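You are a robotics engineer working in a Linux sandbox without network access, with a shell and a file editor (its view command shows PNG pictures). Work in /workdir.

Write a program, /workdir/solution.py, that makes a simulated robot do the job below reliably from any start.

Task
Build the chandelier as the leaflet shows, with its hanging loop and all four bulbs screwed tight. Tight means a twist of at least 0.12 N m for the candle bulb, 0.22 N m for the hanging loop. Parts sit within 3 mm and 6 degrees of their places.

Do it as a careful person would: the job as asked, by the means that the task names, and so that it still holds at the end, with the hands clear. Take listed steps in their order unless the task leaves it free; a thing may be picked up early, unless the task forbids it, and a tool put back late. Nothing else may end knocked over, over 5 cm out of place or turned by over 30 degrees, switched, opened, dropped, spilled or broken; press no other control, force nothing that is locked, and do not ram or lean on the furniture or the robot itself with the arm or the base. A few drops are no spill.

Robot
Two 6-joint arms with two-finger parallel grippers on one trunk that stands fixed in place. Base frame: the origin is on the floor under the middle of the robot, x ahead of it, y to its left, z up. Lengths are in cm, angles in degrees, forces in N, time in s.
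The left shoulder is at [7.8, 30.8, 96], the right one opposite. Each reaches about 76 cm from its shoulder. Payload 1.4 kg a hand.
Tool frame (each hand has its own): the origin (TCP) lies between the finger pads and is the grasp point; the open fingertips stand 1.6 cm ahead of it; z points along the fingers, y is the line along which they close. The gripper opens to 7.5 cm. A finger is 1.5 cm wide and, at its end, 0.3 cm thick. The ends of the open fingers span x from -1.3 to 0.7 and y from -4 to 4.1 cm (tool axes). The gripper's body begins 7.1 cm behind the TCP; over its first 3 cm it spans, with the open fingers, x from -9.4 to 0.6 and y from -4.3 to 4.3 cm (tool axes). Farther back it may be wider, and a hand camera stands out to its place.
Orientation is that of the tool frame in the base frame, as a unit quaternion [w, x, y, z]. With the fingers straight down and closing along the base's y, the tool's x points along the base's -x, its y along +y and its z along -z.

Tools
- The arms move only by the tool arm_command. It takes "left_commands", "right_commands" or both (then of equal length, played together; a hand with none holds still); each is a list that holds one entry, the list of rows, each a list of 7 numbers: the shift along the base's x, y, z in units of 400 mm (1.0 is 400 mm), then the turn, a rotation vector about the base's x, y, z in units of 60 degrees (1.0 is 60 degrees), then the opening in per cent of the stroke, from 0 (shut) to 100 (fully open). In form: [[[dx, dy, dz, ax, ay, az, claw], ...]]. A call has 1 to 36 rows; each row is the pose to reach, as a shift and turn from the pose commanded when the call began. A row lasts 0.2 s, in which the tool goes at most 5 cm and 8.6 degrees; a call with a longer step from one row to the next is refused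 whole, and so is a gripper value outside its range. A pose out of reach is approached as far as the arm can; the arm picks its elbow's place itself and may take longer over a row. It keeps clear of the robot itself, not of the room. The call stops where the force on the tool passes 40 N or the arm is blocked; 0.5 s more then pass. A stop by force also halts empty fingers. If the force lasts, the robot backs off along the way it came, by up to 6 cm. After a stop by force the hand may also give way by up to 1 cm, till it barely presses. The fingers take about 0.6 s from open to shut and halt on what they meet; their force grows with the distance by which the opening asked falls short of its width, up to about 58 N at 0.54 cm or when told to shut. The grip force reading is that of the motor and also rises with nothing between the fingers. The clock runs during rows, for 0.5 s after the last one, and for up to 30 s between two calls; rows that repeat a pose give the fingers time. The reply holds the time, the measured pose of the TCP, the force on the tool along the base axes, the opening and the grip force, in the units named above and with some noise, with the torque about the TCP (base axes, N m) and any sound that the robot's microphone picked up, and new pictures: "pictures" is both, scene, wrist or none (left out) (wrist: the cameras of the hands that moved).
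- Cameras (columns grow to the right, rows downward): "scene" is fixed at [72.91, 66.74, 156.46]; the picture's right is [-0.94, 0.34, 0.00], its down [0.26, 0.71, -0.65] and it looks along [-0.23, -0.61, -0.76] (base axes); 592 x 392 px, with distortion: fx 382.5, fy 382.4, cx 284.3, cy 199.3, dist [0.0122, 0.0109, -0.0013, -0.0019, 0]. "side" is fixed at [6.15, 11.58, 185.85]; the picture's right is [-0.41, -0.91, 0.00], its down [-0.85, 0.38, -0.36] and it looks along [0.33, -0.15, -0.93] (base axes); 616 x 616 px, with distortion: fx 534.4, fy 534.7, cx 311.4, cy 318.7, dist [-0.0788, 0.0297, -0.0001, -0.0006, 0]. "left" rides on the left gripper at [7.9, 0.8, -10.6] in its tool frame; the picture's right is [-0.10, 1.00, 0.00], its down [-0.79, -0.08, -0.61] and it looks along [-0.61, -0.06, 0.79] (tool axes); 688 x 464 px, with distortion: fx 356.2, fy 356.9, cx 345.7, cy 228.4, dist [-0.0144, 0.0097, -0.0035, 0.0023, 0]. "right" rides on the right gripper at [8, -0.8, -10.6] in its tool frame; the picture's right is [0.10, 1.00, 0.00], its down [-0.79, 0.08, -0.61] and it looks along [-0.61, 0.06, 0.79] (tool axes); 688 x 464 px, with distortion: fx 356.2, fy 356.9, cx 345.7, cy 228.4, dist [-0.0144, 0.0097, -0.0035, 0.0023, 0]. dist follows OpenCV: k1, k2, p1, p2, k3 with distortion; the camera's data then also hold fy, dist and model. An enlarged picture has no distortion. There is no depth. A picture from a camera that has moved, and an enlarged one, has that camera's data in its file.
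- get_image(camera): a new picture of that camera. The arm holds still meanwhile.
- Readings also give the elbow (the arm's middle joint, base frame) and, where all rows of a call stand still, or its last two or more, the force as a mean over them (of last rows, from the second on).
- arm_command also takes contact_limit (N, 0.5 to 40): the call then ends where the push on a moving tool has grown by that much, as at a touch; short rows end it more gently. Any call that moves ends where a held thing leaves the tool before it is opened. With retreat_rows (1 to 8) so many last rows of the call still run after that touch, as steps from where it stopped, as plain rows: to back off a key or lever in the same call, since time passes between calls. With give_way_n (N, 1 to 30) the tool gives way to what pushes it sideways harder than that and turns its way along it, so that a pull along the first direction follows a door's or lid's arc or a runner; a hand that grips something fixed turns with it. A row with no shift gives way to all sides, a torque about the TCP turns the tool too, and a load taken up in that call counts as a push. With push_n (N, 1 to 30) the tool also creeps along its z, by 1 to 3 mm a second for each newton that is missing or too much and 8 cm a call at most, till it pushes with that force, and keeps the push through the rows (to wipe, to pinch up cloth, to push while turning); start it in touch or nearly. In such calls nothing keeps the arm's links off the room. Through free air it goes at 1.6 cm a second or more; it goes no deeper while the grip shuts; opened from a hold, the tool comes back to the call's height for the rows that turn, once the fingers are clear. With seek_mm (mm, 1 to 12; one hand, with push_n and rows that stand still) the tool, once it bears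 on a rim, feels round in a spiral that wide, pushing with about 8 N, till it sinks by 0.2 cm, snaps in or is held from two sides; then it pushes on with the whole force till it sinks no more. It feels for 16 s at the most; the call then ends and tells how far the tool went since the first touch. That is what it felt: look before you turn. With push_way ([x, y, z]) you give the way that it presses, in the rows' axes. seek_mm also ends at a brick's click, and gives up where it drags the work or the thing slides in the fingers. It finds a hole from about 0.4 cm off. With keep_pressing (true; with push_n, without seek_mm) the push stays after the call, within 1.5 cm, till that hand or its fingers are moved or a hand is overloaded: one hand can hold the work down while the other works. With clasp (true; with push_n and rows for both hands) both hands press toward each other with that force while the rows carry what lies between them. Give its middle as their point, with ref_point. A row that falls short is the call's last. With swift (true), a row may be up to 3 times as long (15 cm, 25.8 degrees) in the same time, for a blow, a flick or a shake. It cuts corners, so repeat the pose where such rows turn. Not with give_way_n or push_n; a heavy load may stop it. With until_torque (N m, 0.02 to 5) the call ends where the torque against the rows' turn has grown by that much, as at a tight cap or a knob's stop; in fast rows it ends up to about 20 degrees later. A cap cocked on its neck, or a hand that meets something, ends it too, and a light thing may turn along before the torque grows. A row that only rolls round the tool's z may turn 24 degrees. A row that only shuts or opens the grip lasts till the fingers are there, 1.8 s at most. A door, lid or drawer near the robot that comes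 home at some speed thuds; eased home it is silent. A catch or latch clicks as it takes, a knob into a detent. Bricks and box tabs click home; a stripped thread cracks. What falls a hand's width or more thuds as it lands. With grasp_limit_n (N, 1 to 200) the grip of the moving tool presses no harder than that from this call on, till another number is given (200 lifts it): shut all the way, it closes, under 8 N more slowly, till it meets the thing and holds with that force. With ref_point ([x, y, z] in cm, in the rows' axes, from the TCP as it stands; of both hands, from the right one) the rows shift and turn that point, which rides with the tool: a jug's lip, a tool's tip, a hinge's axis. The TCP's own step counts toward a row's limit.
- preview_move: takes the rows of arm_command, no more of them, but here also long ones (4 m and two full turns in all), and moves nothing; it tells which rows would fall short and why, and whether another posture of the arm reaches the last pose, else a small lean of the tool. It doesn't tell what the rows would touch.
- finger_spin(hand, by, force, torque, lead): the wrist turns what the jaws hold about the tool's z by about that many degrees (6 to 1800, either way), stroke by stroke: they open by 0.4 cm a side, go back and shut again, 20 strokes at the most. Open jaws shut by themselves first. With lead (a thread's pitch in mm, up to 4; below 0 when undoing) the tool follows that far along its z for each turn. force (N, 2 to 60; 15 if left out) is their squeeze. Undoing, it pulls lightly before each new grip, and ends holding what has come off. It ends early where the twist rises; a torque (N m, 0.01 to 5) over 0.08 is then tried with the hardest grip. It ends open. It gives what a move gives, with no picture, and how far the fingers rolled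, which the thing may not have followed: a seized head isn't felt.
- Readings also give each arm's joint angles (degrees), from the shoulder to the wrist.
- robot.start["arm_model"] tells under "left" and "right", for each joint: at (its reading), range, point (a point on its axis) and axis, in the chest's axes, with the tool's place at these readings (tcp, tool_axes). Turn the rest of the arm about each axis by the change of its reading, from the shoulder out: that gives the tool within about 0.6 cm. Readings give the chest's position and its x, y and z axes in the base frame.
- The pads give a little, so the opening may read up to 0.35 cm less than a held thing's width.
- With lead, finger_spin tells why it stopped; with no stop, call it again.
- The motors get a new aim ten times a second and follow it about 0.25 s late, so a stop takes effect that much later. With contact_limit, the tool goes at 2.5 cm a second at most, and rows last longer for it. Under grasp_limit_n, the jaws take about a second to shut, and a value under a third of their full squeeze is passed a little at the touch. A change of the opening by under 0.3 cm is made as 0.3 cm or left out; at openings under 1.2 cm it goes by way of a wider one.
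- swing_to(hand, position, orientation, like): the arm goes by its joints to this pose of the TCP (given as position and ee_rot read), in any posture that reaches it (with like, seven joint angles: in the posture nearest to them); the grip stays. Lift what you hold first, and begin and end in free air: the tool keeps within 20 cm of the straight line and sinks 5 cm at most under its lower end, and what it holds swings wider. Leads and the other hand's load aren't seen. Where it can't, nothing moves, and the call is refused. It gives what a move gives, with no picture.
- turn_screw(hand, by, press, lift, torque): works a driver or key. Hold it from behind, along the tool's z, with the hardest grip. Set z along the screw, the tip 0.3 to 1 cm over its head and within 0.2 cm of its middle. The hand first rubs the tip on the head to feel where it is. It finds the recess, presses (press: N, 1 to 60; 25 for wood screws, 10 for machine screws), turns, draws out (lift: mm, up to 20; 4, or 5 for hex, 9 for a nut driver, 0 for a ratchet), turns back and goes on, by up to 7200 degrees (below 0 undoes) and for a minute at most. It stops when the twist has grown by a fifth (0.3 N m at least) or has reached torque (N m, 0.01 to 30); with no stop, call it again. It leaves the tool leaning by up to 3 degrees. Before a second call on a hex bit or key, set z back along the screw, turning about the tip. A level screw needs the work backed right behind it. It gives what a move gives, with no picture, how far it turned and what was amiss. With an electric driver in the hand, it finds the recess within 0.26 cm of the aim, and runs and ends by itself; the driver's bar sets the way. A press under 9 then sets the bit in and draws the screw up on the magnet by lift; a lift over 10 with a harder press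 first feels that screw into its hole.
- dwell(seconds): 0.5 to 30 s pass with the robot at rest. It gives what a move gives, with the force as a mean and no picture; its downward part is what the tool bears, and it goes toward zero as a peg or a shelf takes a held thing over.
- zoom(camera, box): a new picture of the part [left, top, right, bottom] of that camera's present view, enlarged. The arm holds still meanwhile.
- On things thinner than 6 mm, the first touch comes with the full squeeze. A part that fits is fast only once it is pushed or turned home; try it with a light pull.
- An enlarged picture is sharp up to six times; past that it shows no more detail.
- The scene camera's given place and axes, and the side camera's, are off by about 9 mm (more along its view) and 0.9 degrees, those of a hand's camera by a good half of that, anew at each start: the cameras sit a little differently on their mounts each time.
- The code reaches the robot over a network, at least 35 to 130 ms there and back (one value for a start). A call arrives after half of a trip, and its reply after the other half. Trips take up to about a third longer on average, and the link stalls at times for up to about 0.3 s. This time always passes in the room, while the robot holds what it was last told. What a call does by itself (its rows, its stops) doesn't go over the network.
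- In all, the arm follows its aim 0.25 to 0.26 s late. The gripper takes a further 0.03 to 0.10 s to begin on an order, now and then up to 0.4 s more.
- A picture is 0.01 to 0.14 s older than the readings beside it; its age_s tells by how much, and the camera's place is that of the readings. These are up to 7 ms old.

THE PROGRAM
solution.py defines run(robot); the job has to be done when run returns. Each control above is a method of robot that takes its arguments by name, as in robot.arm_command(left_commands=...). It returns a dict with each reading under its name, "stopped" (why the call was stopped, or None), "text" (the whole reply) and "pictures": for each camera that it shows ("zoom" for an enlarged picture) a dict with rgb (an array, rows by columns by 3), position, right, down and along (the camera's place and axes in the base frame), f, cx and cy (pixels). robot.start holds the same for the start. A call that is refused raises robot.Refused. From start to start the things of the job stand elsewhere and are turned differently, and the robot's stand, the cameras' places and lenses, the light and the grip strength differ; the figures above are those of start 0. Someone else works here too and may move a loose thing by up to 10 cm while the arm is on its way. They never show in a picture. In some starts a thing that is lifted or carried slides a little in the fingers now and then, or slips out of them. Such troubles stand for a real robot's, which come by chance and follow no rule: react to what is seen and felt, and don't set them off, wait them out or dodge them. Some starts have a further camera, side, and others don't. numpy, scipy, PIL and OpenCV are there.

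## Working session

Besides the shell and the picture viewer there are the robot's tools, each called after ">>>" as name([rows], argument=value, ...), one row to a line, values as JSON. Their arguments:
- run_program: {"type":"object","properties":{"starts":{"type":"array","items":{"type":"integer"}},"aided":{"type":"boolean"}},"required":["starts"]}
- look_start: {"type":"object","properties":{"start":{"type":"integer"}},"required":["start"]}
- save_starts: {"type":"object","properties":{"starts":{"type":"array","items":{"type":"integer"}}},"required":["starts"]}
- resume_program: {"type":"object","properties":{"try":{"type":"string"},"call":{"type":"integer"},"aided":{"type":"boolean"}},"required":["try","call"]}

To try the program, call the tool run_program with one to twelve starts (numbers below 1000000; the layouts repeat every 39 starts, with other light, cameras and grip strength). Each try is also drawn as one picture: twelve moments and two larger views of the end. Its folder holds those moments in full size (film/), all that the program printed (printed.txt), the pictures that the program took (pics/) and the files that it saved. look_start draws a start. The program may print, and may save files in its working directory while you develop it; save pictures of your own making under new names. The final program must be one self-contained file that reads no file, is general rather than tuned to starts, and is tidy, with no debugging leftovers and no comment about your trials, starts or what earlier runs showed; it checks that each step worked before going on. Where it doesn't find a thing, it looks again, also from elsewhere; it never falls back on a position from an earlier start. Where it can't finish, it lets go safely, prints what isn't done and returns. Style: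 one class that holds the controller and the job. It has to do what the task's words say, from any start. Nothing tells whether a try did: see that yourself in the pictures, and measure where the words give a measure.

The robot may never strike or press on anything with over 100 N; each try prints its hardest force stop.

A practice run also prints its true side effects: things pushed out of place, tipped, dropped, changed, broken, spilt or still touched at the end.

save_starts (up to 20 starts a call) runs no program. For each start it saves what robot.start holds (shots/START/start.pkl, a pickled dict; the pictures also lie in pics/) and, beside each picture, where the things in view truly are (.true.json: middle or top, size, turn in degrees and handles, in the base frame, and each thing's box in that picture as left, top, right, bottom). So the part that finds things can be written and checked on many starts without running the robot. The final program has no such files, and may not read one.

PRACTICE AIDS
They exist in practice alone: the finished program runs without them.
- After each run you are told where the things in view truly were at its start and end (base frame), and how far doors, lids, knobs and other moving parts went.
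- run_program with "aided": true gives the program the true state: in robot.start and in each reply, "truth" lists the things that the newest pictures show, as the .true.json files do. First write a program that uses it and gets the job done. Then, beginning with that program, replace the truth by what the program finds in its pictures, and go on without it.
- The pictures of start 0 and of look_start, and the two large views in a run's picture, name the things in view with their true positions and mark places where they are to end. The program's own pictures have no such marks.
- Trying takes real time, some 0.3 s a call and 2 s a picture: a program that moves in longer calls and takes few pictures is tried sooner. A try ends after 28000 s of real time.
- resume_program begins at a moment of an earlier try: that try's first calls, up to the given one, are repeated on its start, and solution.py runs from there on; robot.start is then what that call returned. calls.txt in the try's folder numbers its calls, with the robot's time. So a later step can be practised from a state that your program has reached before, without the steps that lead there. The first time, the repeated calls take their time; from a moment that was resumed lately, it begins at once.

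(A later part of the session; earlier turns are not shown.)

```bash
cd /workdir; cat src/k_skills.py src/l_job.py dev/tail.py dev/mock.py dev/build.py dev/ed.py
```

```text
    # ------------------------------------------------------------ handling

    def close_on(self, plan):
        """Go to a thing, see that it is still there, and close the fingers on it."""
        hand, item, arm = plan.hand, plan.item, self.arms[plan.hand]
        before = item.frame
        self.travel(hand, raised(before @ plan.grasp, hover_over(item)), plan.opening)
        if not self.sight_loose(hand, item):
            raise Setback(f"the {item.kind.name} is not where it was")
        if is_round(item.kind, item.frame):
            item.frame = pose(item.frame[:3, 3], before[:3, :3])
        change = gap(item.frame @ plan.grasp, before @ plan.grasp)
        if length(change[:3]) > 1.2 or length(change[3:]) > 8:
            raise Setback(f"the {item.kind.name} has moved")
        goal = item.frame @ plan.grasp
        self.glide(hand, raised(goal, 1.5))
        self.glide(hand, goal, 0.5)
        if length(gap(self.tool(hand), goal)[:3]) > 0.25:
            self.glide(hand, goal, 0.5)
        held = inverse(self.tool(hand)) @ item.frame
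        if abs(self.grip(hand, 0.0, item.kind.squeeze) - grasps_of(item.kind).width + 0.1) > 0.45:
            self.grip(hand, plan.opening)
            self.rise(hand, hover_over(item))
            raise Setback(f"the fingers have missed the {item.kind.name}")
        arm.item, arm.held = item, pose(-Y * carry(held, item.kind.grips[0][0])[1]) @ held

    def take(self, plan):
        self.close_on(plan)
        height = hover_over(plan.item) + 3.0 * (plan.item.kind is ARM)
        self.rise(plan.hand, height)
        plan.item.holder = None

    def let_go(self, hand):
        """Open the fingers a little and rise clear of the thing."""
        arm = self.arms[hand]
        item, arm.item = arm.item, None
        self.grip(hand, grasps_of(item.kind).width + 1.2)
        self.rise(hand, hover_over(item))

    def set_down(self, plan):
        """Carry the held thing to its goal on the table."""
        hand, item, arm = plan.hand, plan.item, self.arms[plan.hand]
        self.travel(hand, raised(plan.goal @ plan.grasp, 3.0))
        self.sight_held(hand, self.look(hand))
        goal = self.tool_for(hand, plan.goal)
        self.glide(hand, raised(goal, 0.6))
        self.glide(hand, raised(goal, -0.15), 0.25, force=-0.8 * Z)
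        item.frame = plan.goal
        self.let_go(hand)
        item.frame = plan.goal
        self.sight_loose(hand, item)

    def tool_for(self, hand, frame):
        """The tool's pose that puts the held thing at a pose; a round one may be turned about its own axis."""
        arm = self.arms[hand]
        tool = frame @ inverse(arm.held)
        if arm.item.kind is ARM or arm.item.kind.period and not is_upright(frame):
            return tool
        now = self.tool(hand) @ arm.held
        return pose(frame[:3, 3], swing(now[:3, 2], frame[:3, 2]) @ now[:3, :3]) @ inverse(arm.held)

    def slide_hub(self, plan):
        """Slide the hub over the table with the hand taking about half of its weight."""
        hand, arm = plan.hand, self.arms[plan.hand]
        self.close_on(plan)
        goal = plan.goal @ inverse(arm.held)
        self.follow(hand, [self.joints(hand)], 6 * Z, 0.6)
        pull = 6 * Z + 2 * unit(gap(goal, self.tool(hand))[:3] * (1, 1, 0))
        for _ in range(3):
            self.glide(hand, goal, 1.0, force=pull, stride=1.2)
            miss = gap(goal, self.tool(hand))[:3] * (1, 1, 0)
            if length(miss) < 0.7:
                break
            pull = 6 * Z + pull * (1, 1, 0) * 0.6 + np.minimum(1.5 * length(miss), 3) * unit(miss)
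        self.follow(hand, [self.joints(hand)], NO_FORCE, 0.6)
        self.hub.frame = pose(np.r_[self.hub.frame[:2, 3], TABLE], turn(Z * heading(self.hub.frame[:3, 0])))
        frame = self.hub.frame
        arm.item = None
        self.grip(hand, 4.0)
        self.rise(hand, 6.0)
        self.hub.frame = frame
        self.sight_loose(hand, self.hub)

    def aim_at(self, hand, place):
        """Look at the held part and its seat together. Returns the seat's pose as this hand sees it."""
        item, base = self.arms[hand].item, self.base_of(place)
        mouth = self.seat_pose(place)[:3, 3] + (place.mouth + TENON_FOOT * (place.kind is ARM)) * Z
        view = self.look(hand, (mouth + middle_of(item)) / 2, 6.5 if place.kind is ARM else 5.0)
        self.sight_held(hand, view)
        frame = self.sight_base(view, base, mouth)
        if frame is None:
            raise Setback(f"the seat of the {item.kind.name} is not where it was")
        return pose((frame @ place.frame)[:3, 3], turn(Z * heading(frame[:3, 0])) @ place.frame[:3, :3])

    def feel_in(self, hand, mouth, sunk):
        """Set the held part on the mouth of its seat and sweep it lightly through the middle till it sinks in."""
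        arm, push, rims = self.arms[hand], 0.6, []
        self.glide(hand, self.tool_for(hand, raised(mouth, -0.25)), 0.15, force=-1.0 * Z)
        for attempt in range(14):
            here = arm.item.frame[:3, 3] - mouth[:3, 3]
            if here[2] < min(-sunk, np.median(rims or [0]) - 0.25):
                return True
            rims.append(here[2])
            middle = np.r_[self.random.normal(0, 0.02 + 0.012 * attempt, 2), 0]
            way = unit(middle - here * (1, 1, 0))
            goal = pose(middle + 0.1 * way + (here[2] - 0.25) * Z) @ mouth
            self.follow(hand, self.readings(hand, self.tool_for(hand, goal)[None]), push * way - 1.0 * Z, 0.15)
            gone = (arm.item.frame[:3, 3] - goal[:3, 3]) @ way
            push = float(np.clip(push - 2.0 * gone, 0.0, 3.0))
        return False

    def insert(self, plan):
        """Bring the held part to its seat and let it go there."""
        hand, place, arm = plan.hand, plan.seat, self.arms[plan.hand]
        turned = pose(axes=turn(Z * plan.yaw))
        self.travel(hand, raised(self.seat_pose(place) @ turned @ plan.grasp, place.mouth + HOVER))
        for _ in range(4):
            frame = self.aim_at(hand, place)
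            ready = self.tool_for(hand, raised(frame, place.mouth + 0.8))
            change = gap(ready, self.tool(hand))
            self.glide(hand, ready, 0.6)
            if length(change[:2]) > 0.6 or length(change[3:]) > 3:
                frame = self.aim_at(hand, place)
            if self.feel_in(hand, raised(frame, place.mouth), 0.35):
                break
            self.glide(hand, self.tool_for(hand, raised(frame, place.mouth + HOVER)), 0.6)
        else:
            raise Setback(f"the {place.kind.name} does not go onto its seat")
        if not place.twist:
            frame = pose(np.r_[arm.item.frame[:2, 3], frame[2, 3]], frame[:3, :3])
            self.glide(hand, self.tool_for(hand, raised(frame, plan.drop)), 0.6, force=-0.5 * Z)
        self.follow(hand, [self.joints(hand)], -0.5 * Z, 0.3)
        item, spin = arm.item, heading(arm.item.frame[:3, 0])
        self.let_go(hand)
        item.frame = raised(self.seat_pose(place), place.drops[0] * bool(place.twist))
        item.frame = item.frame if place.kind is ARM else pose(item.frame[:3, 3], turn(Z * spin))
        item.seat, place.part = place, item

    def height_of(self, view, item):
        """How far above its seat a view shows a part; None if it does not show it there."""
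        place, base = item.seat, self.base_of(item.seat)
        item.seat = None
        frame = self.sight_base(view, base, middle_of(item))
        item.seat = place
        if frame is None:
            return None
        seated = pose((frame @ place.frame)[:3, 3], item.frame[:3, :3])
        starts = [raised(seated, lift) for lift in np.arange(0, min(place.mouth, 5.0), 0.5)]
        spread = (0.06, 0.06, 0.5, 1.0, 1.0, 2.0 if place.kind is ARM else 15.0)
        found, rating, share = best_fit([view], item.shape, starts, spread, FINE, item, pivot=np.zeros(3))
        if rating < 0.3 or share < 0.15:
            return None
        axes = turn(Z * heading(found[:3, 0]))
        item.frame = pose(self.seat_pose(place)[:3, 3] + found[:3, 3] - seated[:3, 3], axes)
        return found[2, 3] - seated[2, 3]

    def twist(self, hand):
        """The torque (N m) with which the wrist's last joint is held back in a clockwise turn."""
        axes = self.read(hand)[:3, :3]
        force, torque = np.array(self.state[hand + "_force"]), np.array(self.state[hand + "_torque"])
        return float((torque + np.cross(axes @ HAND / 100, force)) @ -axes[:, 2])

    def screw(self, item):
        """Turn a part that stands on its thread, stroke by stroke, till it is tight."""
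        place, (point, ahead, _) = item.seat, item.kind.grips[0]
        plan = self.choose_strokes(item.kind, item.frame, self.others(item))
        if np.isinf(plan.cost):
            raise Setback(f"no hand can turn the {item.kind.name}")
        hand, arm = plan.hand, self.arms[plan.hand]

        def tools(first, last, sink=0.0):
            yaws = np.linspace(first, last, int(abs(last - first) / 6.5) + 2)
            axes = aim(yaws, plan.tilt)
            places = carry(item.frame, point) - ahead * axes[..., 2] - np.linspace(0, sink, len(yaws))[:, None] * Z
            return readings_for(hand, poses(places, axes), arm.errors)

        yaw = plan.entry
        self.travel(hand, raised(true_tool(hand, tools(yaw, yaw)[0], arm.errors), 4.5), plan.opening)
        if self.height_of(self.look(hand), item) is None:
            raise Setback(f"the {item.kind.name} does not stand on its thread")
        self.glide(hand, true_tool(hand, tools(yaw, yaw)[0], arm.errors), 0.8)
        tight, floor = False, self.seat_pose(place)[2, 3]
        for _ in range(int(2200 / (plan.high - plan.low)) + 2):
            start = plan.high
            if item.kind.period:
                askew = wrap(start - heading(item.frame[:3, 0]), 180) % 180
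                start -= askew - 20 if 20 < askew < min(160, plan.high - plan.low - 20) else 0
            end = max(plan.low, start - 190) if item.kind.period else plan.low
            self.follow(hand, tools(yaw, start))
            self.grip(hand, 0.0, 12 + 75 * place.twist)
            sink = min((start - end) / 360 * 0.26, max(item.frame[2, 3] - floor, 0))
            self.follow(hand, tools(start, end, sink), -0.8 * Z, until_torque=0.12 + 1.3 * place.twist)
            twist = self.twist(hand) / np.cos(np.radians(plan.tilt))
            yaw = start - (start - heading(-self.tool(hand)[:3, 0] * (1, 1, 0)) + 20) % 360 + 20
            item.frame = raised(spun(item.frame, item.frame[:3, 3], yaw - start), -sink * (start - yaw) / (start - end))
            self.grip(hand, plan.opening)
            tight = twist > 0.12 + 1.5 * place.twist
            if tight:
                break
        self.follow(hand, tools(yaw, plan.entry))
        self.rise(hand, 5.5)
        return hand, tight
    # ------------------------------------------------------------ the steps

    def set_aside(self, item, places, site, reserved=()):
        plan = self.choose_spot(item, places, site, reserved)
        if np.isinf(plan.cost):
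            raise Setback(f"no hand can move the {item.kind.name}")
        self.take(plan)
        self.set_down(plan)

    def in_the_way(self, site, lane):
        """The loose parts that lie where the chandelier is to stand or pass, or that it would put out of reach."""
        whole, found = self.built(site), []
        for step in self.steps[1:]:
            then = self.built(site, step[0].kind)
            for item in (item for item in self.things if item.kind is step[0].kind):
                touches = max(overlap(item, other) for other in then + whole[:5] + lane) > -1.0
                if not touches and length(middle_of(item) - site[:3, 3]) < 28:
                    rest = [other for other in self.others(item) if other is not self.hub and other.kind is not ARM]
                    costs = [min(self.pick_costs(hand, item, item.frame, rest + more)[0].min() for hand in SIDE) for more in ([], then)]
                    touches = costs[1] > costs[0] + 3.5
                if touches:
                    found.append((item, step))
        return found

    def make_room(self, site):
        """One move toward a hub that stands at its site with nothing in the way. Returns whether all is ready."""
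        count = 0 if site.stays else int(length(site.frame[:3, 3] - self.hub.frame[:3, 3]) / 2) + 2
        lane = [thing(HUB, pose(place)) for place in np.linspace(self.hub.frame[:3, 3], site.frame[:3, 3], count)[1:]]
        blocking = self.in_the_way(site.frame, lane)
        if blocking:
            costs = [min(self.pick_costs(hand, item, item.frame, self.others(item))[0].min() for hand in SIDE) for item, _ in blocking]
            self.set_aside(*blocking[int(np.argmin(costs))], site.frame, lane)
        elif not site.stays:
            self.slide_hub(self.choose_slide(site.frame))
            vars(site).update(vars(self.choose_site()))
        return site.stays and not blocking

    def mount(self, step):
        """Fit one more part of a step."""
        plan = self.choose([place for place in step if not place.part])
        if np.isinf(plan.cost):
            self.set_aside(plan.item, [plan.seat], self.hub.frame)
            return
        self.take(plan)
        self.insert(plan)
        hand = plan.hand
        if plan.seat.twist:
            hand, tight = self.screw(plan.item)
            if not tight:
                raise Setback(f"the {plan.item.kind.name} does not get tight")
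        height = self.height_of(self.look(hand), plan.item)
        if height is None or abs(height) > 0.25:
            raise Setback(f"the {plan.item.kind.name} does not sit on its seat")

    def recover(self):
        """Free the hands after a setback."""
        for hand, arm in self.arms.items():
            if arm.item:
                raise RuntimeError("holding")

    def build(self):
        if self.hub is None:
            self.survey()
        if not self.steps[0][0].part and not any(place.part for place in self.steps[0]):
            site = self.choose_site()
            for _ in range(16):
                try:
                    if self.make_room(site):
                        break
                except Setback as trouble:
                    print(trouble)
                    self.recover()
        for step in self.steps:
            for _ in range(len(step) + 5):
                try:
                    if not all(place.part for place in step):
                        self.mount(step)
                except Setback as trouble:
                    print(trouble)
                    self.recover()
            if not all(place.part for place in step):
                break
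        for hand in SIDE:
            self.park(hand)


def run(robot):
    Builder(robot).build()
# ---- development tail
import pickle,time,os,traceback,functools,sys
np.set_printoptions(precision=2,suppress=True,linewidth=200)
KINDS={k:v for k,v in list(globals().items()) if isinstance(v,Record) and hasattr(v,'rests')}
class Pk(pickle.Pickler):
    def persistent_id(s,o):
        if isinstance(o,Record):
            for k,v in KINDS.items():
                if o is v: return ('k',k)
                if o is v.shape: return ('s',k)
class Un(pickle.Unpickler):
    def persistent_load(s,p): return KINDS[p[1]] if p[0]=='k' else KINDS[p[1]].shape
def dump_state(b,f):
    for a in b.arms.values(): a.lens.rgb=None;a.lens.maps={}
    Pk(open(f,'wb')).dump({k:v for k,v in vars(b).items() if k not in('robot','logf','state','last_view')}|{'state':{k:v for k,v in b.state.items() if k not in('pictures','arm_model','truth')}})
def overlay(view,things):
    im=view.rgb[:,:,::-1].copy();block_view(view,things)
    for t in things:
        d=outline(view,t.shape,t.frame,t)
        for p in d.pixels: cv2.circle(im,tuple(np.round(p*16).astype(int)),13,(0,255,0),-1,cv2.LINE_AA,4)
    return im
def short(x):
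    if isinstance(x,Record):
        if hasattr(x,'rests'): return x.name
        if hasattr(x,'holder'): return f'{x.kind.name.split()[-1]}@{middle_of(x)}'
        if hasattr(x,'mouth'): return f'seat:{x.kind.name.split()[-1]}{round(heading((x.base or x).frame[:3,0]))}'
        if hasattr(x,'rgb'): return 'view'
        return '{'+' '.join(f'{k}={short(v)}' for k,v in vars(x).items() if k not in('lane',))+'}'
    if isinstance(x,np.ndarray) and x.shape==(4,4): return f'<{x[:3,3]} tilt {np.degrees(np.arccos(min(1,abs(x[2,2])))):.0f} yaw {heading(x[:3,0]):.0f}>'
    if isinstance(x,(float,np.floating)): return f'{x:.2f}'
    if isinstance(x,(list,tuple)): return '['+', '.join(short(y) for y in x[:4])+(']' if len(x)<5 else '...]')
    return str(x).replace('\n',' ')[:80]
class Dev(Builder):
    n=0;depth=0;last_view=None
    quiet=0
    def log(s,*a):
        if s.quiet: return
        s.logf.write(f'{s.n:4d} {s.state["t"]:6.1f} '+' '*s.depth+' '.join(str(x) for x in a)+'\n');s.logf.flush()
    def call(s,control,**k):
        r=super().call(control,**k);s.n+=1
        more=[l for l in r['text'].split('\n') if l.strip() and not l.strip().startswith(('left','right','chest','t:','pictures'))] if control not in('zoom','get_image') else []
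        if more or r.get('stopped'): s.log('!',r.get('stopped'),*more)
        return r
    def look(s,*a,**k):
        s.last_view=v=super().look(*a,**k);v.n=s.n;return v
    def follow(s,hand,path,force=None,*a,**k):
        try: return super().follow(hand,path,force,*a,**k)
        finally:
            arm=s.arms[hand];e=gap(s.read(hand),links(hand,np.array(path)[-1])[3])
            s.log('.',hand[0],len(path),s.tool(hand)[:3,3],'miss',e,'' if force is None else f'F{force}',np.array(s.state[hand+'_force']).round(0),f'op {s.state[hand+"_opening"]}',*(['tip',arm.item.frame[:3,3]-getattr(s,'mouth',np.zeros(3))] if arm.item else []))
    def feel_in(s,hand,mouth,*a):
        s.mouth=mouth[:3,3];return super().feel_in(hand,mouth,*a)
def wrap_(name,save=False,pic=False,args=True):
    inner=getattr(Dev,name)
    def f(s,*a,**k):
        if save: dump_state(s,f'state_{s.n:04d}_{name}.pkl')
        t0=time.process_time()
        if not name.startswith(('choose','in_the','grip','twist','sight','height','aim')): s.log(name,*[short(x) for x in a if args])
        s.depth+=1;s.quiet+=name=='choose_site';held={h:x.held for h,x in s.arms.items()};r='EXC'
        try:
            r=inner(s,*a,**k);return r
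        except Setback as e: r='SETBACK '+str(e);raise
        finally:
            s.depth-=1;s.quiet-=name=='choose_site';dt=time.process_time()-t0;extra=[]
            if name=='sight_held': extra=[gap(s.arms[a[0]].held,held[a[0]])]
            if name=='sight_loose': extra=[short(a[1]),round(a[1].rating,2)]
            if r is not None or extra: s.log('->',name,short(r),*extra,f'cpu {dt:.1f}' if dt>0.5 else '')
            if pic and s.last_view is not None: cv2.imwrite(f'v{s.last_view.n:04d}_{name}.jpg',overlay(s.last_view,s.things))
    setattr(Dev,name,f)
_best_fit=best_fit;CUR=[None]
def best_fit(views,shape,frames,*a,**k):
    r=_best_fit(views,shape,frames,*a,**k)
    if CUR[0] and sys._getframe(1).f_code.co_name not in('polish','discover'): CUR[0].log('fit',sys._getframe(1).f_code.co_name,f'{r[1]:.2f} share {r[2]:.2f}',gap(r[0],frames[0]))
    return r
for _n in('survey','mount','make_room','screw','inspect'):
    if hasattr(Dev,_n): wrap_(_n,save=True,args=_n!='mount')
for _n in('choose','choose_spot','choose_strokes','choose_slide','choose_site','in_the_way','take','insert','set_down','slide_hub','feel_in','recover','comb','find_chandelier','twist','grip','sight_held'):
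    if hasattr(Dev,_n): wrap_(_n,args=_n in('comb',))
for _n in('sight_loose','aim_at','height_of'): wrap_(_n,pic=True,args=False)
def run(robot):
    if robot.start['t']>1: robot.start['pictures']=pickle.load(open('/workdir/shots/0/start.pkl','rb'))['pictures']
    b=Dev(robot);b.logf=open('log.txt','w');CUR[0]=b
    if os.path.exists('/workdir/dev/resume.txt') and robot.start['t']>1:
        st=Un(open(open('/workdir/dev/resume.txt').read().strip(),'rb')).load();st.pop('state');vars(b).update(st);b.depth=0
    try: b.build()
    except BaseException: b.log(traceback.format_exc());traceback.print_exc(limit=-2)
    dump_state(b,'state_end.pkl');print('calls',b.n,'cpu',round(time.process_time()),'seated',sum(bool(p.part) for st in b.steps for p in st))
"kinematic dry run of the plan: python mock.py map..."
import sys,pickle,time,os
from build import devsource
exec(devsource())
ALL={q.name:q for q in AT_START+(LEAFLET,RACK,ARM)}
class Rob:
    def __init__(s):
        s.start=pickle.load(open('/workdir/shots/0/start.pkl','rb'));s.st={k:v for k,v in s.start.items() if k!='pictures'};s.b=None
        s.cmd={h:pose(s.st[h+'_position'],Rotation.from_quat(np.roll(s.st[h+'_ee_rot'],-1)).as_matrix()) for h in SIDE}
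    def arm_command(s,**k):
        for h in SIDE:
            if h+'_commands' in k:
                rows=np.array(k[h+'_commands'][0]);assert len(rows)<=36
                T=[s.cmd[h]]+[nudge(s.cmd[h],r[:6]*([40]*3+[60]*3)) for r in rows]
                for a,b in zip(T,T[1:]):
                    g=gap(b,a);assert length(g[:3])<=5 and length(g[3:])<=8.6,g
                s.cmd[h]=T[-1];s.st['t']+=0.2*len(rows)+0.6
                p=s.b.wish if s.b.wish is not None else T[-1]
                s.st[h+'_position']=list(p[:3,3]);s.st[h+'_ee_rot']=list(np.roll(Rotation.from_matrix(p[:3,:3]).as_quat(),1))
                s.st[h+'_opening']=max(rows[-1,6]*.075,s.b.width)
        return dict(s.st,stopped=None,text='')
class Mock(Dev):
    wish=None;width=0;strokes=0
    def follow(s,hand,path,*a,**k):
        s.wish=links(hand,np.array(path)[-1])[3];return super().follow(hand,path,*a,**k)
    def close_on(s,plan):
        s.width=grasps_of(plan.item.kind).width-.1;super().close_on(plan)
    def grip(s,hand,*a):
        s.wish=s.read(hand);return super().grip(hand,*a)
    def look(s,*a,**k): s.state['t']+=0;s.pics+=1
    def sight_loose(s,h,i): s.pics+=1;return True
    def sight_held(s,*a): pass
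    def sight_base(s,v,base,*a): return base.frame
    def height_of(s,v,item): return 0.0
    def feel_in(s,hand,mouth,sunk):
        s.glide(hand,s.tool_for(hand,raised(mouth,-0.4)));return True
    def twist(s,h):
        s.strokes+=1;return 1.0*(s.strokes%6==0)
def mock(n):
    V,T,err=pickle.load(open(f'/tmp/map{n}.pkl','rb'));del V
    r=Rob();b=r.b=Mock(r);b.pics=0;b.logf=open(f'/tmp/mock{n}.txt','w');CUR[0]=b
    b.things=[thing(ALL[q],f) for q,f in T]
    full=[t for t in b.things if t.kind is FULL_RACK][0];b.forget(full);rack=thing(RACK,full.frame);b.things+=[rack]+[thing(ARM,rack.frame@p,rack) for p in RACK_PLACES]
    for t in b.things:
        if t.kind is BULB and is_upright(t.frame): t.holder=[u for u in b.things if u.kind is BLOCK][0]
    b.hub=[t for t in b.things if t.kind is HUB][0]
    x0,y0=full.frame[0,3]-7.8,full.frame[1,3]+4.95;b.table=Record(near=x0-7.5,left=y0+39,right=y0-90.5,top=TABLE)
    for h in SIDE: b.arms[h].errors=err[h]
    return b
if __name__=='__main__':
  os.chdir('/tmp')
  for n in sys.argv[1:]:
    b=mock(n);t0=time.process_time()
    try: b.build()
    except BaseException: traceback.print_exc(limit=-3)
    print(n,'calls',b.n,'t',round(b.state['t']),'pics',b.pics,'cpu',round(time.process_time()-t0),'seated',sum(bool(p.part) for st in b.steps for p in st))
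import glob,sys
def source(): return ''.join(open(f).read().rstrip('\n')+'\n\n\n' for f in sorted(glob.glob('/workdir/src/*.py'))).replace('\n\n\n    ','\n\n    ').rstrip('\n')+'\n'
def devsource(): return source()+'\n\n'+open('/workdir/dev/tail.py').read()
if __name__=='__main__':
    s=source() if sys.argv[1:]==['final'] else devsource()+'\n'.join(sys.argv[1:])+'\n'
    compile(s,'solution.py','exec');open('/workdir/solution.py','w').write(s)
def sub(f,a,b,n=1):
    f='/workdir/src/'+f if '/' not in f else f
    s=open(f).read();assert a in s,(f,a);open(f,'w').write(s.replace(a,b) if n==0 else s.replace(a,b,n))
def between(f,a,b,new):
    f='/workdir/src/'+f if '/' not in f else f
    s=open(f).read();i=s.index(a);j=s.index(b,i) if b else len(s);open(f,'w').write(s[:i]+new+s[j:])
```

```bash
cd /workdir; cat src/c_see.py src/f_map.py
```

```text
# ---------------------------------------------------------------- pictures

CHANNELS = np.array([[0.33, 0.45, 0.22], [0.9, -0.9, 0.0], [0.4, 0.4, -0.8]], np.float32)
COARSE = (0.5, 0.4, 0.3, 0.2, 0.15)
FINE = (0.25, 0.2, 0.15, 0.1, 0.1, 0.06, 0.06, 0.04, 0.04)


def view_of(picture):
    """A picture as an ideal pinhole view."""
    rgb = picture["rgb"]
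    f, cx, cy = picture["f"], picture["cx"], picture["cy"]
    if picture.get("dist") is not None:
        lens = np.array([[f, 0, cx], [0, picture.get("fy", f), cy], [0, 0, 1]])
        ideal = np.array([[f, 0, cx], [0, f, cy], [0, 0, 1]])
        maps = cv2.initUndistortRectifyMap(lens, np.array(picture["dist"], float), None, ideal,
                                           rgb.shape[1::-1], cv2.CV_32FC1)
        rgb = cv2.remap(rgb, *maps, cv2.INTER_CUBIC, borderMode=cv2.BORDER_REPLICATE)
    u, _, v = np.linalg.svd(np.array([picture["right"], picture["down"], picture["along"]], float).T)
    return Record(rgb=rgb, f=f, centre=np.array([cx, cy]), size=np.array(rgb.shape[1::-1]),
                  frame=pose(picture["position"], u @ v), blockers=[], maps={})


def project(view, points):
    """Pixels and depths of points."""
    local = carry(inverse(view.frame), points)
    depth = np.maximum(local[..., 2], 0.5)
    return view.centre + view.f * local[..., :2] / depth[..., None], local[..., 2]


def in_sight(view, points, own=None, border=4):
    """Which points lie in the picture and behind none of the view's blockers."""
    pixels, depth = project(view, points)
    seen = (depth > 2) & (pixels > border).all(1) & (pixels < view.size - 1 - border).all(1)
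    eye = view.frame[:3, 3]
    rays = unit(points - eye)
    for blocker in view.blockers:
        if blocker is not own:
            middle = carry(blocker.frame, blocker.shape.middle) - eye
            near = seen & (middle @ middle - (rays @ middle) ** 2 < blocker.shape.radius ** 2)
            if near.any():
                back = inverse(blocker.frame)
                seen[near] = ~hides(blocker.shape, carry(back, points[near]), carry(back, eye))
    return seen


def outline(view, shape, frame, own=None):
    """The visible edge samples of a shape at a pose: their places in the shape, pixels and normals."""
    points, normals, valid = contour(shape, carry(inverse(frame), view.frame[:3, 3]))
    whole = valid.sum()
    valid[valid] = in_sight(view, carry(frame, points[valid]), own)
    pixels, depth = project(view, carry(frame, points[valid]))
    across = unit((normals[valid] @ frame[:3, :3].T @ view.frame[:3, :3])[:, :2])
    return Record(points=points[valid], pixels=pixels, across=across, share=len(pixels) / max(whole, 1),
                  scale=view.f / depth.mean() if len(depth) else 1.0)


def sample(image, pixels, border=cv2.BORDER_REPLICATE):
    pixels = np.asarray(pixels, np.float32)
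    return cv2.remap(image, pixels, None, cv2.INTER_LINEAR, borderMode=border)


def tones(view, sigma=0.5):
    """The picture in lightness and two colour differences, blurred by about sigma pixels."""
    level = int(round(np.log2(max(sigma, 0.5))))
    if level not in view.maps:
        blurred = cv2.GaussianBlur(view.rgb.astype(np.float32), (0, 0), np.hypot(0.8, 2.0 ** level * (level >= 0)))
        view.maps[level] = cv2.transform(blurred, CHANNELS)
    return view.maps[level]


def snap(view, drawn, reach):
    """For each drawn sample, the offset to the likeliest edge within reach (pixels) and its weight (0 to 1)."""
    stride = max(0.5, reach / 10)
    count = int(np.ceil(reach / stride)) + 2
    offsets = np.arange(-count, count + 1) * stride
    image = tones(view, stride * 0.9)
    pixels = drawn.pixels[:, None] + offsets[None, :, None] * drawn.across[:, None]
    along = (drawn.across @ [[0, 1], [-1, 0]])[:, None] * max(1.5, stride * 1.5)
    profile = (sample(image, pixels) + sample(image, pixels + along) + sample(image, pixels - along)) / 3
    slope = np.linalg.norm(profile[:, 2:] - profile[:, :-2], axis=2) / (2 * stride)
    clear = slope * max(1.0, stride) / (profile[:, 1:-1, 0] + 40) / 0.02
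    clear = clear ** 2 / (1 + clear ** 2)
    middle = slope[:, 1:-1]
    peaks = (middle >= slope[:, 2:]) & (middle > slope[:, :-2])
    nearness = np.exp(-0.5 * (offsets[2:-2] / (0.6 * reach)) ** 2)
    best = (peaks * np.sqrt(middle) * clear[:, 1:-1] * nearness).argmax(1)
    rows = np.arange(len(best))
    before, at, after = slope[rows, best], slope[rows, best + 1], slope[rows, best + 2]
    fraction = np.clip(0.5 * (before - after) / np.minimum(before - 2 * at + after, -1e-6), -0.5, 0.5)
    offset = offsets[best + 2] + fraction * stride
    return offset, clear[rows, best + 1] * peaks[rows, best] / (1 + (offset / (0.4 * reach)) ** 2) ** 2


def edge_field(view, shrink):
    """For each pixel of the shrunken picture: how clear an edge it has, and its direction as a doubled angle."""
    key = ("edges", shrink)
    if key not in view.maps:
        image = tones(view)
        if shrink > 1:
            image = cv2.resize(image, None, fx=1 / shrink, fy=1 / shrink, interpolation=cv2.INTER_AREA)
        dx, dy = (cv2.Sobel(image, cv2.CV_32F, k, 1 - k) / 8 / (image[..., :1] + 40) for k in (1, 0))
        xx, xy, yy = (cv2.transform(product, np.ones((1, 3))) for product in (dx * dx, dx * dy, dy * dy))
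        clear = 1 / (xx + yy + 0.025 ** 2)
        view.maps[key] = np.dstack([(xx + yy) * clear, (xx - yy) * clear, 2 * xy * clear, np.ones_like(xx)])
    return view.maps[key]


def match(field, shrink, pixels, across):
    """How well edges with these normals agree with an edge field at the pixels, and whether they are in sight."""
    clear, cosine, sine, seen = cv2.split(sample(field, (pixels + 0.5) / shrink - 0.5, cv2.BORDER_CONSTANT))
    x, y = across.astype(np.float32).T
    agree = 0.5 + 0.5 * (cosine * (x * x - y * y) + sine * (2 * x * y)) / (clear + 1e-6)
    agree *= agree
    return clear * (agree * agree - 0.27) / 0.73, seen


def support(view, drawn):
    """How well the picture bears out an outline, from about 0 to 1."""
    if len(drawn.pixels) < 6:
        return 0.0
    shrink = max(1, int(drawn.scale / 16))
    return float(match(edge_field(view, shrink), shrink, drawn.pixels[None], drawn.across)[0].mean())


def slide(view, drawn, reach, shrink):
    """The shift in pixels that lays the drawn edges best on the picture's, and how well."""
    count = int(np.ceil(reach / shrink))
    shifts = np.mgrid[-count:count + 1, -count:count + 1].reshape(2, -1).T.astype(np.float32)
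    some = np.linspace(0, len(drawn.pixels) - 1, min(len(drawn.pixels), 200)).astype(int)
    pixels = drawn.pixels[some].astype(np.float32) + shifts[:, None] * shrink
    score = match(edge_field(view, shrink), shrink, pixels, drawn.across[some])[0].mean(1)
    score *= 1 - 0.2 * (shifts ** 2).sum(1) / count ** 2
    return shifts[score.argmax()] * float(shrink), float(score.max())


def leverage(view, points, across, pivot):
    """How far the samples move along their normals (pixels) for a nudge about the pivot."""
    local = carry(inverse(view.frame), points)
    pull = np.c_[across, -(across * local[:, :2]).sum(1) / local[:, 2]] * (view.f / local[:, 2:])
    pull = pull @ view.frame[:3, :3].T
    return np.c_[pull, np.radians(np.cross(points - pivot, pull))]


def fit(views, shape, frame, spread, reaches=FINE, own=None, pivot=None, play=0.0):
    """Nudge a shape about a pivot, within the spread of each coordinate, till its outline lies on the views' edges.

    With play (cm) it is first slid that far over the first view."""
    centre = pose(shape.middle if pivot is None else pivot)
    prior, start = np.diag(np.array(spread, float) ** -2), frame @ centre
    for stage, reach in enumerate((0.1,) * (play > 0) + tuple(reaches)):
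        sliding = play > 0 and stage == 0
        pivot = frame @ centre
        stiffness, pull = prior.copy(), -prior @ gap(pivot, start)
        for view in views[:1] if sliding else views:
            drawn = outline(view, shape, frame, own)
            if len(drawn.pixels) >= 6:
                pixels = max(1.5, reach * drawn.scale)
                lever = leverage(view, carry(frame, drawn.points), drawn.across, pivot[:3, 3])
                if sliding:
                    shift = slide(view, drawn, play * drawn.scale, max(1, int(drawn.scale / 10)))[0]
                    offset, weight, lever[:, 3:] = drawn.across @ shift, 1.0, 0.0
                else:
                    offset, weight = snap(view, drawn, pixels)
                weighted = lever.T * weight * min(1, 12 / reach / len(lever)) / (0.8 * pixels) ** 2
                stiffness, pull = stiffness + weighted @ lever, pull + weighted @ offset
        frame = nudge(pivot, np.linalg.solve(stiffness, pull)) @ inverse(centre)
    return frame


def rating_of(views, shape, frame, own=None):
    """The support for a shape at a pose over the views, and how many whole outlines of it they show."""
    drawings = [outline(view, shape, frame, own) for view in views]
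    shares = sum(drawn.share for drawn in drawings)
    return sum(support(view, drawn) * drawn.share for view, drawn in zip(views, drawings)) / max(shares, 1e-3), shares


def best_fit(views, shape, frames, spread, reaches=FINE, own=None, **how):
    """The best of the fits that begin at these poses, with its rating and the outlines in sight."""
    fits = [fit(views, shape, frame, spread, reaches, own, **how) for frame in frames]
    return max(((frame, *rating_of(views, shape, frame, own)) for frame in fits),
               key=lambda result: result[1] * min(result[2], 0.8) ** 0.3)


def aspect(shape, eye):
    """A few samples of the shape's outline as seen from about this direction."""
    key = tuple(np.floor(unit(eye - shape.middle) * 6) + 0.5)
    if key not in shape.aspects:
        points, normals, valid = contour(shape, shape.middle + unit(key) * max(40, 2 * shape.radius))
        some = np.flatnonzero(valid)
        some = some[np.linspace(0, len(some) - 1, min(len(some), 48)).astype(int)]
        shape.aspects[key] = np.array([points[some], normals[some]], np.float32)
    return shape.aspects[key]


def evidence(view, field, shrink, shape, frame, shifts):
    """For each shift of a shape's pose: the support in an edge field and the share of its outline in sight."""
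    points, normals = aspect(shape, carry(inverse(frame), view.frame[:3, 3]))
    seen = inverse(view.frame) @ frame
    local, moves = carry(seen, points).astype(np.float32), (shifts @ view.frame[:3, :3]).astype(np.float32)
    zoom = np.float32(view.f) / np.maximum(local[:, 2] + moves[:, 2:], 1)
    pixels = np.dstack([(local[:, k] + moves[:, k:k + 1]) * zoom + np.float32(view.centre[k]) for k in (0, 1)])
    value, sight = match(field, shrink, pixels, unit((normals @ seen[:3, :3].T)[:, :2]))
    return value.mean(1), sight.mean(1)


def wood(view):
    """For each pixel of the picture shrunk by four, whether it has the warm colour of the table."""
    if "wood" not in view.maps:
        red, _, blue = cv2.split(cv2.resize(view.rgb, None, fx=0.25, fy=0.25, interpolation=cv2.INTER_AREA) + 1e-3)
        warmth = (red - blue) / red * (red > 45)
        warm = warmth[warmth > 0.25]
        view.maps["wood"] = (warmth > (np.median(warm) - 0.12 if len(warm) else 0.25)).astype(np.float32)
    return view.maps["wood"]


# ---------------------------------------------------------------- finding things

SLACK = np.array([0.05, 0.05, 0.05, 0.08, 0.08, 0.08])
TILE = 16.0


def camera_pose(hand, joints, errors, play):
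    return true_tool(hand, joints, errors, play) @ nudge(MOUNT[hand], errors[15:])


def camera_slopes(view, errors):
    """The camera's pose for a view by the arm's errors, and how it changes with each of them."""
    frame = camera_pose(view.hand, view.joints, errors, view.play)
    changed = [camera_pose(view.hand, view.joints, errors + 1e-3 * step, view.play) for step in np.eye(len(errors))]
    turns = np.array(changed)[:, :3, :3] @ frame[:3, :3].T
    shifts = np.array(changed)[:, :3, 3] - frame[:3, 3]
    return frame, np.c_[shifts, np.degrees(turns[:, (2, 0, 1), (1, 2, 0)])].T / 1e-3


def block_view(view, things):
    """Tell a view what may hide things from it."""
    view.blockers = [Record(shape=hand_shape(view.opening), frame=view.frame @ inverse(view.mount))] + list(things)


def register(view, things, covariance):
    """Move a view's camera, as far as its covariance allows, till the known things lie on their edges."""
    block_view(view, things)
    drawings = [(item, outline(view, item.shape, item.frame, item)) for item in things]
    if sum(len(drawn.pixels) for _, drawn in drawings) < 30:
        return
    points = np.vstack([carry(item.frame, drawn.points) for item, drawn in drawings])
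    drawn = Record(pixels=project(view, points)[0], across=np.vstack([drawn.across for _, drawn in drawings]))
    start, prior = view.frame, np.linalg.inv(covariance)

    def pull_toward(offset, weight):
        lever = -leverage(view, points, drawn.across, view.frame[:3, 3])
        weighted = lever.T * weight
        step = np.linalg.solve(prior + weighted @ lever, weighted @ offset - prior @ gap(view.frame, start))
        view.frame = nudge(view.frame, step)
        drawn.pixels = project(view, points)[0]

    lever = leverage(view, points, drawn.across, start[:3, 3])
    reach = np.clip(4 * np.sqrt(((lever @ covariance) * lever).sum(1).mean()), 14, 90)
    shrink, centre, choices = 3 if reach > 30 else 2, drawn.pixels.mean(0), []
    for angle in np.arange(-int(reach / 18), int(reach / 18) + 1) * 1.6:
        spin = turn(Z * angle)[:2, :2]
        turned = Record(pixels=(drawn.pixels - centre) @ spin.T + centre, across=drawn.across @ spin.T)
        shift, score = slide(view, turned, reach, shrink)
        choices.append((score, turned.pixels + shift))
    target = max(choices, key=lambda choice: choice[0])[1]
    for _ in range(2):
        pull_toward(((target - drawn.pixels) * drawn.across).sum(1), 5 / len(points))
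    for pixels in (9, 7, 6, 5, 4, 4, 3, 3, 2, 2):
        offset, weight = snap(view, drawn, pixels)
        pull_toward(offset, weight / pixels ** 2)


def trace(view, things, play=0):
    """Note in a view where it shows the edges of the things, and how well; each may be off by play pixels."""
    block_view(view, things)
    view.traces = []
    for item in things:
        drawn = outline(view, item.shape, item.frame, item)
        if drawn.share > 0.15 and len(drawn.pixels) >= 12 and drawn.scale > 4.5:
            if play:
                drawn.pixels += slide(view, drawn, play, 1)[0]
            offset, weight = snap(view, drawn, 2.5)
            view.traces.append(Record(item=item, points=drawn.points, across=drawn.across, weight=weight,
                                      lines=(drawn.pixels * drawn.across).sum(1) + offset,
                                      support=support(view, drawn), share=drawn.share * min(1, drawn.scale / 9)))


def rate(views, things):
    """Rate each thing by the support that it has over the views."""
    for item in things:
        traces = [(t.support, t.share) for view in views for t in view.traces if t.item is item]
        supports, shares = np.reshape(traces, (-1, 2)).T
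        item.sightings = shares.sum()
        item.rating = supports @ shares / (shares.sum() + 0.05)


def adjust(views, things, errors, rounds=3):
    """Bring the arms' errors, the views' cameras and the things' places into agreement with the traced edges.

    Returns the covariance of each arm's errors."""
    count = len(ERROR_MEAN)
    arms = {hand: np.arange(count) + count * k for k, hand in enumerate(SIDE)}
    places = {id(item): 2 * count + 6 * len(views) + 3 * k + np.arange(3) for k, item in enumerate(things)}
    size = 2 * count + 6 * len(views) + 3 * len(things)
    for later in range(rounds):
        stiffness, pull = np.eye(size) * 1e-2, np.zeros(size)

        def add(index, lever, weight, miss):
            stiffness[np.ix_(index, index)] += (lever.T * weight) @ lever
            pull[index] += (lever.T * weight) @ miss

        for hand, index in arms.items():
            add(index, np.eye(count), ERROR_SPREAD ** -2, ERROR_MEAN - errors[hand])
        for k, view in enumerate(views):
            camera = 2 * count + 6 * k + np.arange(6)
            expected, slopes = camera_slopes(view, errors[view.hand])
            miss = gap(view.frame, expected)
            doubt = 1 + np.mean((miss / SLACK) ** 2) / 4 * (later > 0)
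            add(np.r_[arms[view.hand], camera], np.c_[slopes, -np.eye(6)], SLACK ** -2 / doubt, miss)
            for t in view.traces:
                if id(t.item) in places and t.support > 0.15:
                    points = carry(t.item.frame, t.points)
                    miss = t.lines - (project(view, points)[0] * t.across).sum(1)
                    own = leverage(view, points, t.across, t.item.frame[:3, 3])[:, (0, 1, 5)]
                    own[:, 2] *= not is_round(t.item.kind, t.item.frame)
                    weight = t.weight * min(1, 40 / len(points)) / (1 + (miss / 1.5) ** 2)
                    lever = np.c_[-leverage(view, points, t.across, view.frame[:3, 3]), own]
                    add(np.r_[camera, places[id(t.item)]], lever, weight, miss)
        step = np.linalg.solve(stiffness, pull)
        for hand, index in arms.items():
            errors[hand] = errors[hand] + step[index]
        for k, view in enumerate(views):
            view.frame = nudge(view.frame, step[2 * count + 6 * k:][:6])
        for item in things:
            x, y, yaw = step[places[id(item)]]
            item.frame = nudge(item.frame, np.array([x, y, 0, 0, 0, yaw]))
    held = np.linalg.inv(stiffness[:size - 3 * len(things), :size - 3 * len(things)])
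    return {hand: held[np.ix_(index, index)] for hand, index in arms.items()}


def open_field(view):
    """A view's edges at about five pixels a cm, without those on or next to its blockers."""
    shrink = 2 if view.frame[2, 3] > TABLE + 26 else 3
    field = edge_field(view, shrink)
    v, u = np.mgrid[0:view.size[1]:6, 0:view.size[0]:6] + 2.5
    rays = np.c_[(np.c_[u.ravel(), v.ravel()] - view.centre) / view.f, np.ones(u.size)]
    free = in_sight(view, carry(view.frame, rays * 150), border=-6).reshape(u.shape).astype(np.float32)
    free = cv2.resize(cv2.erode(free, np.ones((3, 3))), None, fx=6 / shrink, fy=6 / shrink)
    return field * free[:field.shape[0], :field.shape[1], None], shrink


def wood_share(view, points):
    """The share of the points in a view's picture that lie on the table's colour."""
    pixels = project(view, points[in_sight(view, points)])[0]
    return sample(wood(view), pixels[None] / 4).mean() if len(pixels) > 3 else 0.0


def looks_right(view, item):
    """Whether a thing has the table around it and the lightness of its kind, or is too hidden to tell."""
    drawn = outline(view, item.shape, item.frame, item)
    if drawn.share < 0.4:
        return True
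    around = ring(item.shape.radius + 2, 0, 24)[:, :3] + np.r_[middle_of(item)[:2], TABLE]
    light = tones(view)[..., 0]
    table = np.median(light[2::4, 2::4][wood(view)[:light.shape[0] // 4, :light.shape[1] // 4] > 0.5])
    inside = np.median(sample(light, (drawn.pixels - 0.3 * drawn.scale * drawn.across)[None]))
    return wood_share(view, around) > 0.25 and item.kind.tone[0] < inside / table < item.kind.tone[1]


def guesses(views, things, wanted, centres, least):
    """Likely poses for the wanted (kind, rest) pairs in the tiles around the centres, where no known thing is."""
    fields = [open_field(view) for view in views]
    busy = [cv2.GaussianBlur(field[..., 0], (0, 0), 6) for field, _ in fields]
    grid = np.c_[np.mgrid[-TILE / 2:TILE / 2:0.5, -TILE / 2:TILE / 2:0.5].reshape(2, -1).T, np.zeros(int(2 * TILE) ** 2)]
    found = []
    for centre in centres:
        centre = np.r_[centre[:2], TABLE]
        useful, worth = [], np.zeros(len(grid), bool)
        for view, (field, shrink), edges in zip(views, fields, busy):
            ray = centre - view.frame[:3, 3]
            pixels = project(view, centre + grid + 1.5 * Z)[0][None]
            lively = sample(edges, pixels / shrink, cv2.BORDER_CONSTANT)[0] > 0.06
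            on_wood = sample(wood(view), pixels / 4, cv2.BORDER_CONSTANT).mean()
            if length(ray) < 66 and -ray[2] > 0.5 * length(ray) and lively.any() and on_wood > 0.1:
                useful.append((on_wood / length(ray), view, field, shrink))
                worth |= lively
        useful = sorted(useful, key=lambda entry: -entry[0])[:4]
        worth &= (clearances((centre + grid + Z)[:, None], np.zeros(1), things) > 0.9).all(1)
        for sort, rest in wanted if worth.any() else ():
            span = sort.yaws or (0, sort.period if is_upright(rest) else 360)
            yaws = [0] if is_round(sort, rest) else np.arange(*span, min(15, 45 / sort.shape.radius))
            frames = [pose(centre, turn(Z * yaw)) @ rest for yaw in yaws]
            scores = []
            for frame in frames:
                value, sight = sum(np.array(evidence(*entry[1:], sort.shape, frame, grid[worth])) for entry in useful)
                scores.append(value / (sight + 0.3) * (sight > 0.45))
            scores, shifts = np.array(scores), grid[worth]
            for _ in range(3):
                turned, shifted = np.unravel_index(scores.argmax(), scores.shape)
                if scores[turned, shifted] > least:
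                    found.append(thing(sort, pose(shifts[shifted]) @ frames[turned]))
                    found[-1].rating = scores[turned, shifted]
                    scores[:, np.linalg.norm(shifts - shifts[shifted], axis=1) < 2.5] = 0
    return found


def views_of(views, item, count=4):
    """The nearest views that show a thing."""
    good = [view for view in views if in_sight(view, carry(item.frame, item.shape.skin[::3]), item).mean() > 0.3]
    return sorted(good, key=lambda view: length(view.frame[:3, 3] - middle_of(item)))[:count]


def polish(views, item, spread=ON_TABLE, play=0.0):
    """Fit a thing closely. It is also tried turned and, if it lies on its side, shifted and end for end."""
    frames = [item.frame]
    if item.kind is HUB:
        frames += [spun(item.frame, middle_of(item), angle) for angle in (-36, -24, -12, 12, 24, 36)]
    if not is_upright(item.frame) and item.kind.yaws is None:
        along = unit(item.frame[:3, 2] * (1, 1, 0))
        frames += [pose(along * shift) @ spun(item.frame, middle_of(item), angle)
                   for angle, shift in ((-12, 0), (12, 0), (0, -0.8), (0, 0.8), (180, -0.4), (180, 0.4))]
    item.frame, item.rating, item.sightings = best_fit(views, item.shape, frames, spread, COARSE + FINE[3:6], item, play=play)


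def discover(views, things, wanted, centres, least):
    """Things of the wanted (kind, rest) pairs that the views show besides the known ones, the best first."""
    for view in views:
        block_view(view, things)
    rough = sorted(guesses(views, things, wanted, centres, 0.45 * least), key=lambda item: -item.rating)
    if any(sort is BULB for sort, _ in wanted):
        rough += [thing(BULB, raised(block.frame @ hole, BLOCK_TOP - PIN), block)
                  for block in things if block.kind is BLOCK for hole in BLOCK_HOLES]
    found = []
    for item in rough:
        good = views_of(views, item)
        if good and (item.holder or sum(other.kind is item.kind for other, _ in found) < item.kind.count + 2):
            item.frame, item.rating, item.sightings = best_fit(good, item.shape, [item.frame], ON_TABLE, COARSE)
            if item.rating * min(1, item.sightings / 0.8) > 0.75 * least:
                polish(good, item)
            if item.rating * min(1, item.sightings / 0.8) > least and looks_right(good[0], item):
                found.append((item, good))
    kept = []
    for item, good in sorted(found, key=lambda entry: -entry[0].rating * entry[0].shape.radius ** 0.2):
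        for view in good:
            block_view(view, list(things) + kept)
        apart = all(overlap(item, other) < 0.35 for other in list(things) + kept)
        if apart and rating_of(good, item.shape, item.frame)[1] > 0.65 * item.sightings:
            kept.append(item)
    return kept


def wood_votes(views, points):
    """For a grid of points: 1 where the views show wood, -1 where they show something else, 0 where unseen."""
    votes = np.zeros(points.shape[:2])
    for view in views:
        seen = in_sight(view, points.reshape(-1, 3)).reshape(votes.shape)
        votes += seen * (2 * sample(wood(view), project(view, points)[0] / 4 - 0.375) - 1)
    return np.clip(votes, -1, 1)


def table_bounds(views):
    """The near edge and the two ends of the table."""
    xs, ys = np.arange(8.0, 56.0), np.arange(-90.0, 90.0)
    votes = wood_votes(views, np.dstack([*np.meshgrid(xs, ys, indexing="ij"), np.full((len(xs), len(ys)), TABLE)])) - 0.05
    along = np.cumsum(votes[xs > 30].sum(0))
    right, left = along[ys < 0].argmin(), (ys < 0).sum() + along[ys >= 0].argmax()
    near = np.cumsum(votes[:, right:left].sum(1)).argmin()
    return Record(near=xs[near] + 0.5, right=ys[right] + 0.5, left=ys[left] + 0.5, top=TABLE)


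def find_leaflet(views, things):
    """The leaflet, if it shows. Its edges give its plane, and the wood beside it gives its two ends."""
    centres = [(x, y) for x in (58, 58 + TILE) for y in np.arange(-1.5, 2) * TILE]
    found = discover(views, things, [(LEAFLET, LEAFLET.rests[0])], centres, 0.2)[:1]
    for leaflet in found:
        for view in views:
            block_view(view, things)
        shifts = np.arange(-45, 45.1, 0.5)
        votes = wood_votes(views, carry(leaflet.frame, [[(0, y, z) for y in shifts] for z in (1, 2, 3)])).sum(0)
        leaflet.frame = leaflet.frame @ pose(Y * shifts[np.convolve(votes, np.ones(4 * 21 + 1), "same").argmin()])
        polish(views_of(views, leaflet), leaflet, play=0.8)
    return found
```

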